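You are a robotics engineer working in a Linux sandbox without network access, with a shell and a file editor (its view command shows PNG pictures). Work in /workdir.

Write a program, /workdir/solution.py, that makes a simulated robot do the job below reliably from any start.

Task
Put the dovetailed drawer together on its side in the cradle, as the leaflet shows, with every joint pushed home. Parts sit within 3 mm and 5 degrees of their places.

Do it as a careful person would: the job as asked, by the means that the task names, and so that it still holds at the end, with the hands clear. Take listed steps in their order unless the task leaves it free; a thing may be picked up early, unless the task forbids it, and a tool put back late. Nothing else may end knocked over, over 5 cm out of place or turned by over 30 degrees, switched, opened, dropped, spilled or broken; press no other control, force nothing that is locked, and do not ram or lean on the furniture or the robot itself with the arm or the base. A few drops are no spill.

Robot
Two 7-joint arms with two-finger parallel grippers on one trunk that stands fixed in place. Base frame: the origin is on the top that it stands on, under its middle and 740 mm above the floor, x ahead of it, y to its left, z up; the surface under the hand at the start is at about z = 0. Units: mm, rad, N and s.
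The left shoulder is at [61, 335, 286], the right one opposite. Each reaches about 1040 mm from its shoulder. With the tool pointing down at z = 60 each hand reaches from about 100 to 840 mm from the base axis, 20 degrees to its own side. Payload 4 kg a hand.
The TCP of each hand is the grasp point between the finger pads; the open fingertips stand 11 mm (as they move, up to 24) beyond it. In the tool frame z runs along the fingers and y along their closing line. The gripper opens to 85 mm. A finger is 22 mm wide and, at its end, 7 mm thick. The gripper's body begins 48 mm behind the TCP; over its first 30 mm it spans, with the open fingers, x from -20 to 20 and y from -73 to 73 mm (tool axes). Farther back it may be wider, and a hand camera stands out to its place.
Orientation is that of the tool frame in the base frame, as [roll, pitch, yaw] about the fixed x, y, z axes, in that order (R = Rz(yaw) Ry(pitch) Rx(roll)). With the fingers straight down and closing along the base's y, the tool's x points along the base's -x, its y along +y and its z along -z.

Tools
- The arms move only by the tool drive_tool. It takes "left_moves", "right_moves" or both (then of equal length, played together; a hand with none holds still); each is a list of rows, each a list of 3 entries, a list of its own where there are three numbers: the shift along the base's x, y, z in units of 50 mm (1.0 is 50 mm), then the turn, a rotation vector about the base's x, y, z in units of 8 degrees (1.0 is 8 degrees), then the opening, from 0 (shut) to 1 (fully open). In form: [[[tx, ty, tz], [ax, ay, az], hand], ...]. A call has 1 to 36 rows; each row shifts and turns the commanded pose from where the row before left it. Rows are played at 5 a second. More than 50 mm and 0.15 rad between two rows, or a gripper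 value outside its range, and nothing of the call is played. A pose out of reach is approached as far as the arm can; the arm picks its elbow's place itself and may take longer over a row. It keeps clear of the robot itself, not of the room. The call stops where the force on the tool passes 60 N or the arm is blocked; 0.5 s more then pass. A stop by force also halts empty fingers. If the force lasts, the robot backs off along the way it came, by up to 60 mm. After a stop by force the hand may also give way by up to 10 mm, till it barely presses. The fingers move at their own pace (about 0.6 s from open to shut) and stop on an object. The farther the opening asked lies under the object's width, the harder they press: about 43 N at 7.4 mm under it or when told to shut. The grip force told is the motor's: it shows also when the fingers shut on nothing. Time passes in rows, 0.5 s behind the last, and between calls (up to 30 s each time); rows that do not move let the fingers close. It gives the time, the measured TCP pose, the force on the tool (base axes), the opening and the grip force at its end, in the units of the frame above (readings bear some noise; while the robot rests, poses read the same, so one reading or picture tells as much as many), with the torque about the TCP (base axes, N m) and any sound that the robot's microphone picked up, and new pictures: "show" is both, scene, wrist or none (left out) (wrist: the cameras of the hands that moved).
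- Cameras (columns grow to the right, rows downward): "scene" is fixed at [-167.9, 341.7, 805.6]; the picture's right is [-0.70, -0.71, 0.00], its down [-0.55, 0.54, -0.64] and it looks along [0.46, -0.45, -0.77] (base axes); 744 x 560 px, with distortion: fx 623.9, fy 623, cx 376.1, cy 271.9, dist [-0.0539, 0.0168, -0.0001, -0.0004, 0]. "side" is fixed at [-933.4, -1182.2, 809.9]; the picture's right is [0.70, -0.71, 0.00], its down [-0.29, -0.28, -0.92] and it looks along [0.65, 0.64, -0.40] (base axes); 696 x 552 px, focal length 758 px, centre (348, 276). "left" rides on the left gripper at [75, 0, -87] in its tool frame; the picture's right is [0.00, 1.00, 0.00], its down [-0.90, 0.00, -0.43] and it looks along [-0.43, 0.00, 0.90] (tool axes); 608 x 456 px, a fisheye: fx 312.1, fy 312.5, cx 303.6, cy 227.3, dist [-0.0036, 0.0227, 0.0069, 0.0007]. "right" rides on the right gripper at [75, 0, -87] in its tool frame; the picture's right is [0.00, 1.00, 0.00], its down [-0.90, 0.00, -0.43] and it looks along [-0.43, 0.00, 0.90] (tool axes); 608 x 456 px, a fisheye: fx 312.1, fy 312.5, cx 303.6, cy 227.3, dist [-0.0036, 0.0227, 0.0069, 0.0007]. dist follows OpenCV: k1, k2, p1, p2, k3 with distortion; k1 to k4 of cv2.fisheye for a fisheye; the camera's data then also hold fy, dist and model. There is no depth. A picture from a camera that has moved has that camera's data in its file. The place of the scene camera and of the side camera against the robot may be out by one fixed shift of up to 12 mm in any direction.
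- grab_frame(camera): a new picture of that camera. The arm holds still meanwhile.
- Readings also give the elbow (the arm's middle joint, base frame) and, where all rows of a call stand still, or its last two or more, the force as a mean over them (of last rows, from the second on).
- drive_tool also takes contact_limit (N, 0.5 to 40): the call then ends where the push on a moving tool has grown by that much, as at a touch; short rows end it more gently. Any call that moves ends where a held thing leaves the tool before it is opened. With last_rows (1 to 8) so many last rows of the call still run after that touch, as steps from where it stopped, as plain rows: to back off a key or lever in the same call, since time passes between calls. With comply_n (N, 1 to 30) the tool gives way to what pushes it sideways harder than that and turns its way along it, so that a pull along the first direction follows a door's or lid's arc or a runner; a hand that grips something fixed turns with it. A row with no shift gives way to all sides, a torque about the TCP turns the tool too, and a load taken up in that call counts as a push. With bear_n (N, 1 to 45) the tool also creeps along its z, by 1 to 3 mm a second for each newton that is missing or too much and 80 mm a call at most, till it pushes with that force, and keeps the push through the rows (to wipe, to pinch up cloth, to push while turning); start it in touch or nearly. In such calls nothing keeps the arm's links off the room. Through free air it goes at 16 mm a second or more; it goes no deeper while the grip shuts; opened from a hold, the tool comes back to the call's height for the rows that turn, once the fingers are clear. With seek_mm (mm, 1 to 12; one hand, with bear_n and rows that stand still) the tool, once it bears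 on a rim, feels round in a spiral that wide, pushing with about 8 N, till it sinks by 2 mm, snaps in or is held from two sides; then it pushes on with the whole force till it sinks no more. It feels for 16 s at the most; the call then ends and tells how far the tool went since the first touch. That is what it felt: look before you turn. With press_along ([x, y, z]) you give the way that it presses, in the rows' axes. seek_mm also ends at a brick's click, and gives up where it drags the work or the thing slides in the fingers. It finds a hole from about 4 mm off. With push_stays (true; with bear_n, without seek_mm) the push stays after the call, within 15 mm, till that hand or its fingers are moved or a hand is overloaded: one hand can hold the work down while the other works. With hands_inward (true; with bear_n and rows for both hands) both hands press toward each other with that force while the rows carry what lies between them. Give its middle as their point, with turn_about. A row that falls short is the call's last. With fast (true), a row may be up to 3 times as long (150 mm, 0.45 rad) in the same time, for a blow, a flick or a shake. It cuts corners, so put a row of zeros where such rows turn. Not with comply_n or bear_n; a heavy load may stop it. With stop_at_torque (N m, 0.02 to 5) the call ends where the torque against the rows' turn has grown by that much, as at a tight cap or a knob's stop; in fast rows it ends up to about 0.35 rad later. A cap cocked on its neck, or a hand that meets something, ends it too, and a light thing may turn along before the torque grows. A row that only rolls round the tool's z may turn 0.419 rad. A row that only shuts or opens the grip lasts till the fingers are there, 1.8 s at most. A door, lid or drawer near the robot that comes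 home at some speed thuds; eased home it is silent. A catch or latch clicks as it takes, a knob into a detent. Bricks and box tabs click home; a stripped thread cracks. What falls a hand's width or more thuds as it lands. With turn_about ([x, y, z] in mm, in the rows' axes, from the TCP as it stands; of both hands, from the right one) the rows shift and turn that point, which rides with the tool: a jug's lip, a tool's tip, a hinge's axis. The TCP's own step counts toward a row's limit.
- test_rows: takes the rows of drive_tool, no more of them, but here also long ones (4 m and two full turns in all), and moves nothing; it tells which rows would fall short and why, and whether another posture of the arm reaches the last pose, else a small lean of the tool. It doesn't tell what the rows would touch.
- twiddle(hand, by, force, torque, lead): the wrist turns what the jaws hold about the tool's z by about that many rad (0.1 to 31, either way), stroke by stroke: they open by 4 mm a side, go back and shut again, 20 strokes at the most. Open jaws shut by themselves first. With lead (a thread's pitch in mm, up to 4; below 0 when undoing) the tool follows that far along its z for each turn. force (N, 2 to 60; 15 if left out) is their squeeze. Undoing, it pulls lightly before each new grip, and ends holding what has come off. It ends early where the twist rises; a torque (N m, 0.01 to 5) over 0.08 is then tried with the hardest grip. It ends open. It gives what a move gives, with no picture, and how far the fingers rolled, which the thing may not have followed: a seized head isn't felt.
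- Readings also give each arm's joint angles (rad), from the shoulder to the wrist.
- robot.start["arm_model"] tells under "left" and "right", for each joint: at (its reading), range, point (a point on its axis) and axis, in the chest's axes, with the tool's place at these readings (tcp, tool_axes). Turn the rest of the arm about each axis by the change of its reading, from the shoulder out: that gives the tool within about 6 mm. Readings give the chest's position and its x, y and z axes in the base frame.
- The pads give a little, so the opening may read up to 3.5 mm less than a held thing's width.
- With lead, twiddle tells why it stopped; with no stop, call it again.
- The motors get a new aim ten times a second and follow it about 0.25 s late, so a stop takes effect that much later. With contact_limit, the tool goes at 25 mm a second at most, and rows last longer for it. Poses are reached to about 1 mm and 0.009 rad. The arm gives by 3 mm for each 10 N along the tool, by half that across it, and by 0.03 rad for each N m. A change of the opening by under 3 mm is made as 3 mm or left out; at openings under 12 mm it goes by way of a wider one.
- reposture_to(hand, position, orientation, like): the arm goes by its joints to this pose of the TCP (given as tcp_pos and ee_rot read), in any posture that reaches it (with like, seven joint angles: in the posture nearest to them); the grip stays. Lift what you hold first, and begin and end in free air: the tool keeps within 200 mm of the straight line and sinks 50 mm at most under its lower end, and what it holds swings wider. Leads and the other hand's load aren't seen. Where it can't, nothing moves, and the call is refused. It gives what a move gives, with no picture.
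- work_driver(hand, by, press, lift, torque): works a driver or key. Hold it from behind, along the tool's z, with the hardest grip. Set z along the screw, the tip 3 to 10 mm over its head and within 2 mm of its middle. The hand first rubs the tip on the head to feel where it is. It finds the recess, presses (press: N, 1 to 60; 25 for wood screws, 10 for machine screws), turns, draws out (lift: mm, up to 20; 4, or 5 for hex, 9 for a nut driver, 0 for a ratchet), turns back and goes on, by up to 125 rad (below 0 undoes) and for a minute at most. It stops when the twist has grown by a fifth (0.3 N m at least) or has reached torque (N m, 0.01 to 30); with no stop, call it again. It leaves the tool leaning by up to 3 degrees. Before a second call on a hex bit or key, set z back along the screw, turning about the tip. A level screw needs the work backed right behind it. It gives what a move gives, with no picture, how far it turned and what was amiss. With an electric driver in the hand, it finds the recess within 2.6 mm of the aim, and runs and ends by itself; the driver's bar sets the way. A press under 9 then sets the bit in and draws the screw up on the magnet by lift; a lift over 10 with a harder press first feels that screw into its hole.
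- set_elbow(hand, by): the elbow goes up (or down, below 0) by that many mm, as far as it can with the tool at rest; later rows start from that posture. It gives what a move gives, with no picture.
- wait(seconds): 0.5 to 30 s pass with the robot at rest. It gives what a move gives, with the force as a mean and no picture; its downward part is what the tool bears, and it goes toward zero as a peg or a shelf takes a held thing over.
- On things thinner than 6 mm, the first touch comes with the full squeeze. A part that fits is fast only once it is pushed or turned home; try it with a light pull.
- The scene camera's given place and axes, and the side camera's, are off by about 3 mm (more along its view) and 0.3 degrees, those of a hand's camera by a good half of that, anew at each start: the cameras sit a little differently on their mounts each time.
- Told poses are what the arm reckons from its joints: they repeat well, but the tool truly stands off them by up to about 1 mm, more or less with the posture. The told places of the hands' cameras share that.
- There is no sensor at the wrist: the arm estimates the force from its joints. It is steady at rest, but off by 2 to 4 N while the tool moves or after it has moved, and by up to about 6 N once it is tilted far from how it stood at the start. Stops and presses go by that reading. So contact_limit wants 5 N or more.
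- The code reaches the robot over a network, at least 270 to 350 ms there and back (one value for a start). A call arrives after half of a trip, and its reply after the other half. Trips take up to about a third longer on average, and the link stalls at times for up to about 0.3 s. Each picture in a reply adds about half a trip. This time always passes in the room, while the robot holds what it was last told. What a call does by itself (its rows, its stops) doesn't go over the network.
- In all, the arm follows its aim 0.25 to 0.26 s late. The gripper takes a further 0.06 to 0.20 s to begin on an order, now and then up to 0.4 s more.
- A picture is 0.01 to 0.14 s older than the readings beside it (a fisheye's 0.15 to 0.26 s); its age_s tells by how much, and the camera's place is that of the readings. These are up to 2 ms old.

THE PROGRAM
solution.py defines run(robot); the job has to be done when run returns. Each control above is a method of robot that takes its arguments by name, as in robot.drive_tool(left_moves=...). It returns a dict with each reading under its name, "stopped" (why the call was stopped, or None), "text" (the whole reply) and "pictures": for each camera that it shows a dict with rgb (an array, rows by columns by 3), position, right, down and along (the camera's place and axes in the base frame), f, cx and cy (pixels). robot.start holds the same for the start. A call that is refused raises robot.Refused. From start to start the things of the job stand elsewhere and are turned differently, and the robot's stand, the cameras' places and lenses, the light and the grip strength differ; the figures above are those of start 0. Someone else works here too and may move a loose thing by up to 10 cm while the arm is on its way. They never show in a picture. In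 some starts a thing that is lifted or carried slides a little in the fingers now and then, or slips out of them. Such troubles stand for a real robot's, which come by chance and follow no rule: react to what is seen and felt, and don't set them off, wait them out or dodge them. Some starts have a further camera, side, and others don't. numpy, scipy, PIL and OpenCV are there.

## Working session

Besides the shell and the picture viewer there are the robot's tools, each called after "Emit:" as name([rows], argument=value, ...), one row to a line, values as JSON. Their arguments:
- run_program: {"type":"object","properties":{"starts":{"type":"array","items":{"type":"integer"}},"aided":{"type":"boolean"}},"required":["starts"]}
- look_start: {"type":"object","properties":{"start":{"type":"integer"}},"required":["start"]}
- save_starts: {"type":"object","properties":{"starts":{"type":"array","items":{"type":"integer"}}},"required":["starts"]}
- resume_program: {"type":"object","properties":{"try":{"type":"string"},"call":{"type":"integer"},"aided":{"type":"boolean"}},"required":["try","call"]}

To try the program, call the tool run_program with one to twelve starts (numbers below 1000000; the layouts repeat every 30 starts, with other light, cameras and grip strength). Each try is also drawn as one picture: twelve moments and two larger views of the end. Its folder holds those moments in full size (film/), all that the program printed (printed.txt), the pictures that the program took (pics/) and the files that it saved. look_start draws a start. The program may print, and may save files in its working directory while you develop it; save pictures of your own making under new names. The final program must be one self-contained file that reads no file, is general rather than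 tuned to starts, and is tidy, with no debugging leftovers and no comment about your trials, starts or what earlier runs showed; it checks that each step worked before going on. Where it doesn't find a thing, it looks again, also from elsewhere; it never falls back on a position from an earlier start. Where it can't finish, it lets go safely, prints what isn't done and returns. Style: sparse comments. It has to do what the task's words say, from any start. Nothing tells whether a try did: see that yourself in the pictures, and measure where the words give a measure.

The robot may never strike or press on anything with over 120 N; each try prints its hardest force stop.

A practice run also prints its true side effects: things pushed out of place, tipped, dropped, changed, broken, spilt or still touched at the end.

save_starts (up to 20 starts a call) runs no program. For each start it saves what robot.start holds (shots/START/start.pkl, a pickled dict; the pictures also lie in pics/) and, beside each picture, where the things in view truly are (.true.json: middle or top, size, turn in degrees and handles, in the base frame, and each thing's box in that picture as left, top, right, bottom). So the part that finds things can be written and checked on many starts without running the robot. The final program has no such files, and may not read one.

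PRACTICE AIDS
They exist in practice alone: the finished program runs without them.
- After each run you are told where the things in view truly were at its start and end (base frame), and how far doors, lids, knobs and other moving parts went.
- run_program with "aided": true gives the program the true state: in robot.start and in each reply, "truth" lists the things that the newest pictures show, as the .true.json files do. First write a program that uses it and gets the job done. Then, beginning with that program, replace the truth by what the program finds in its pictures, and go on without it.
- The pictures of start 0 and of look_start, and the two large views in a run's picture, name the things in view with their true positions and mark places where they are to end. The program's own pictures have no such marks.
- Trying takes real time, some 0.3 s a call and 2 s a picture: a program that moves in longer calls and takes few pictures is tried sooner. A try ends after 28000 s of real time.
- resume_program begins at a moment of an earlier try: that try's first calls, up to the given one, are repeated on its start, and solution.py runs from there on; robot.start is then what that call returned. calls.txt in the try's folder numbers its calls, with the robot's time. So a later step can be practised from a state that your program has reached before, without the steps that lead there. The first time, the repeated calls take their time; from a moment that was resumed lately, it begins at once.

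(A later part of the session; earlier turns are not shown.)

View /workdir/runs/054_start1041/film.png

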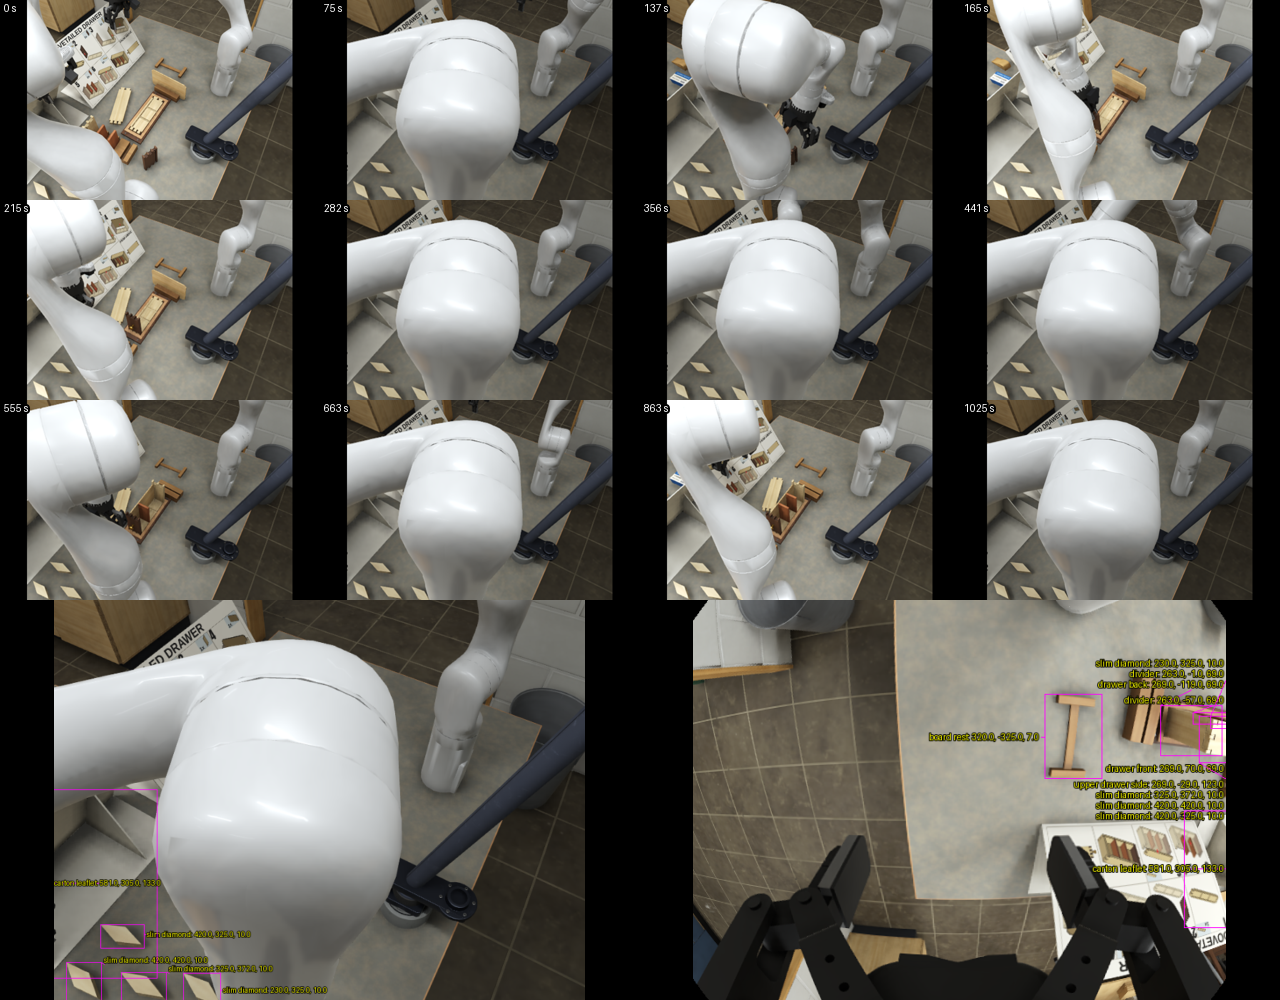

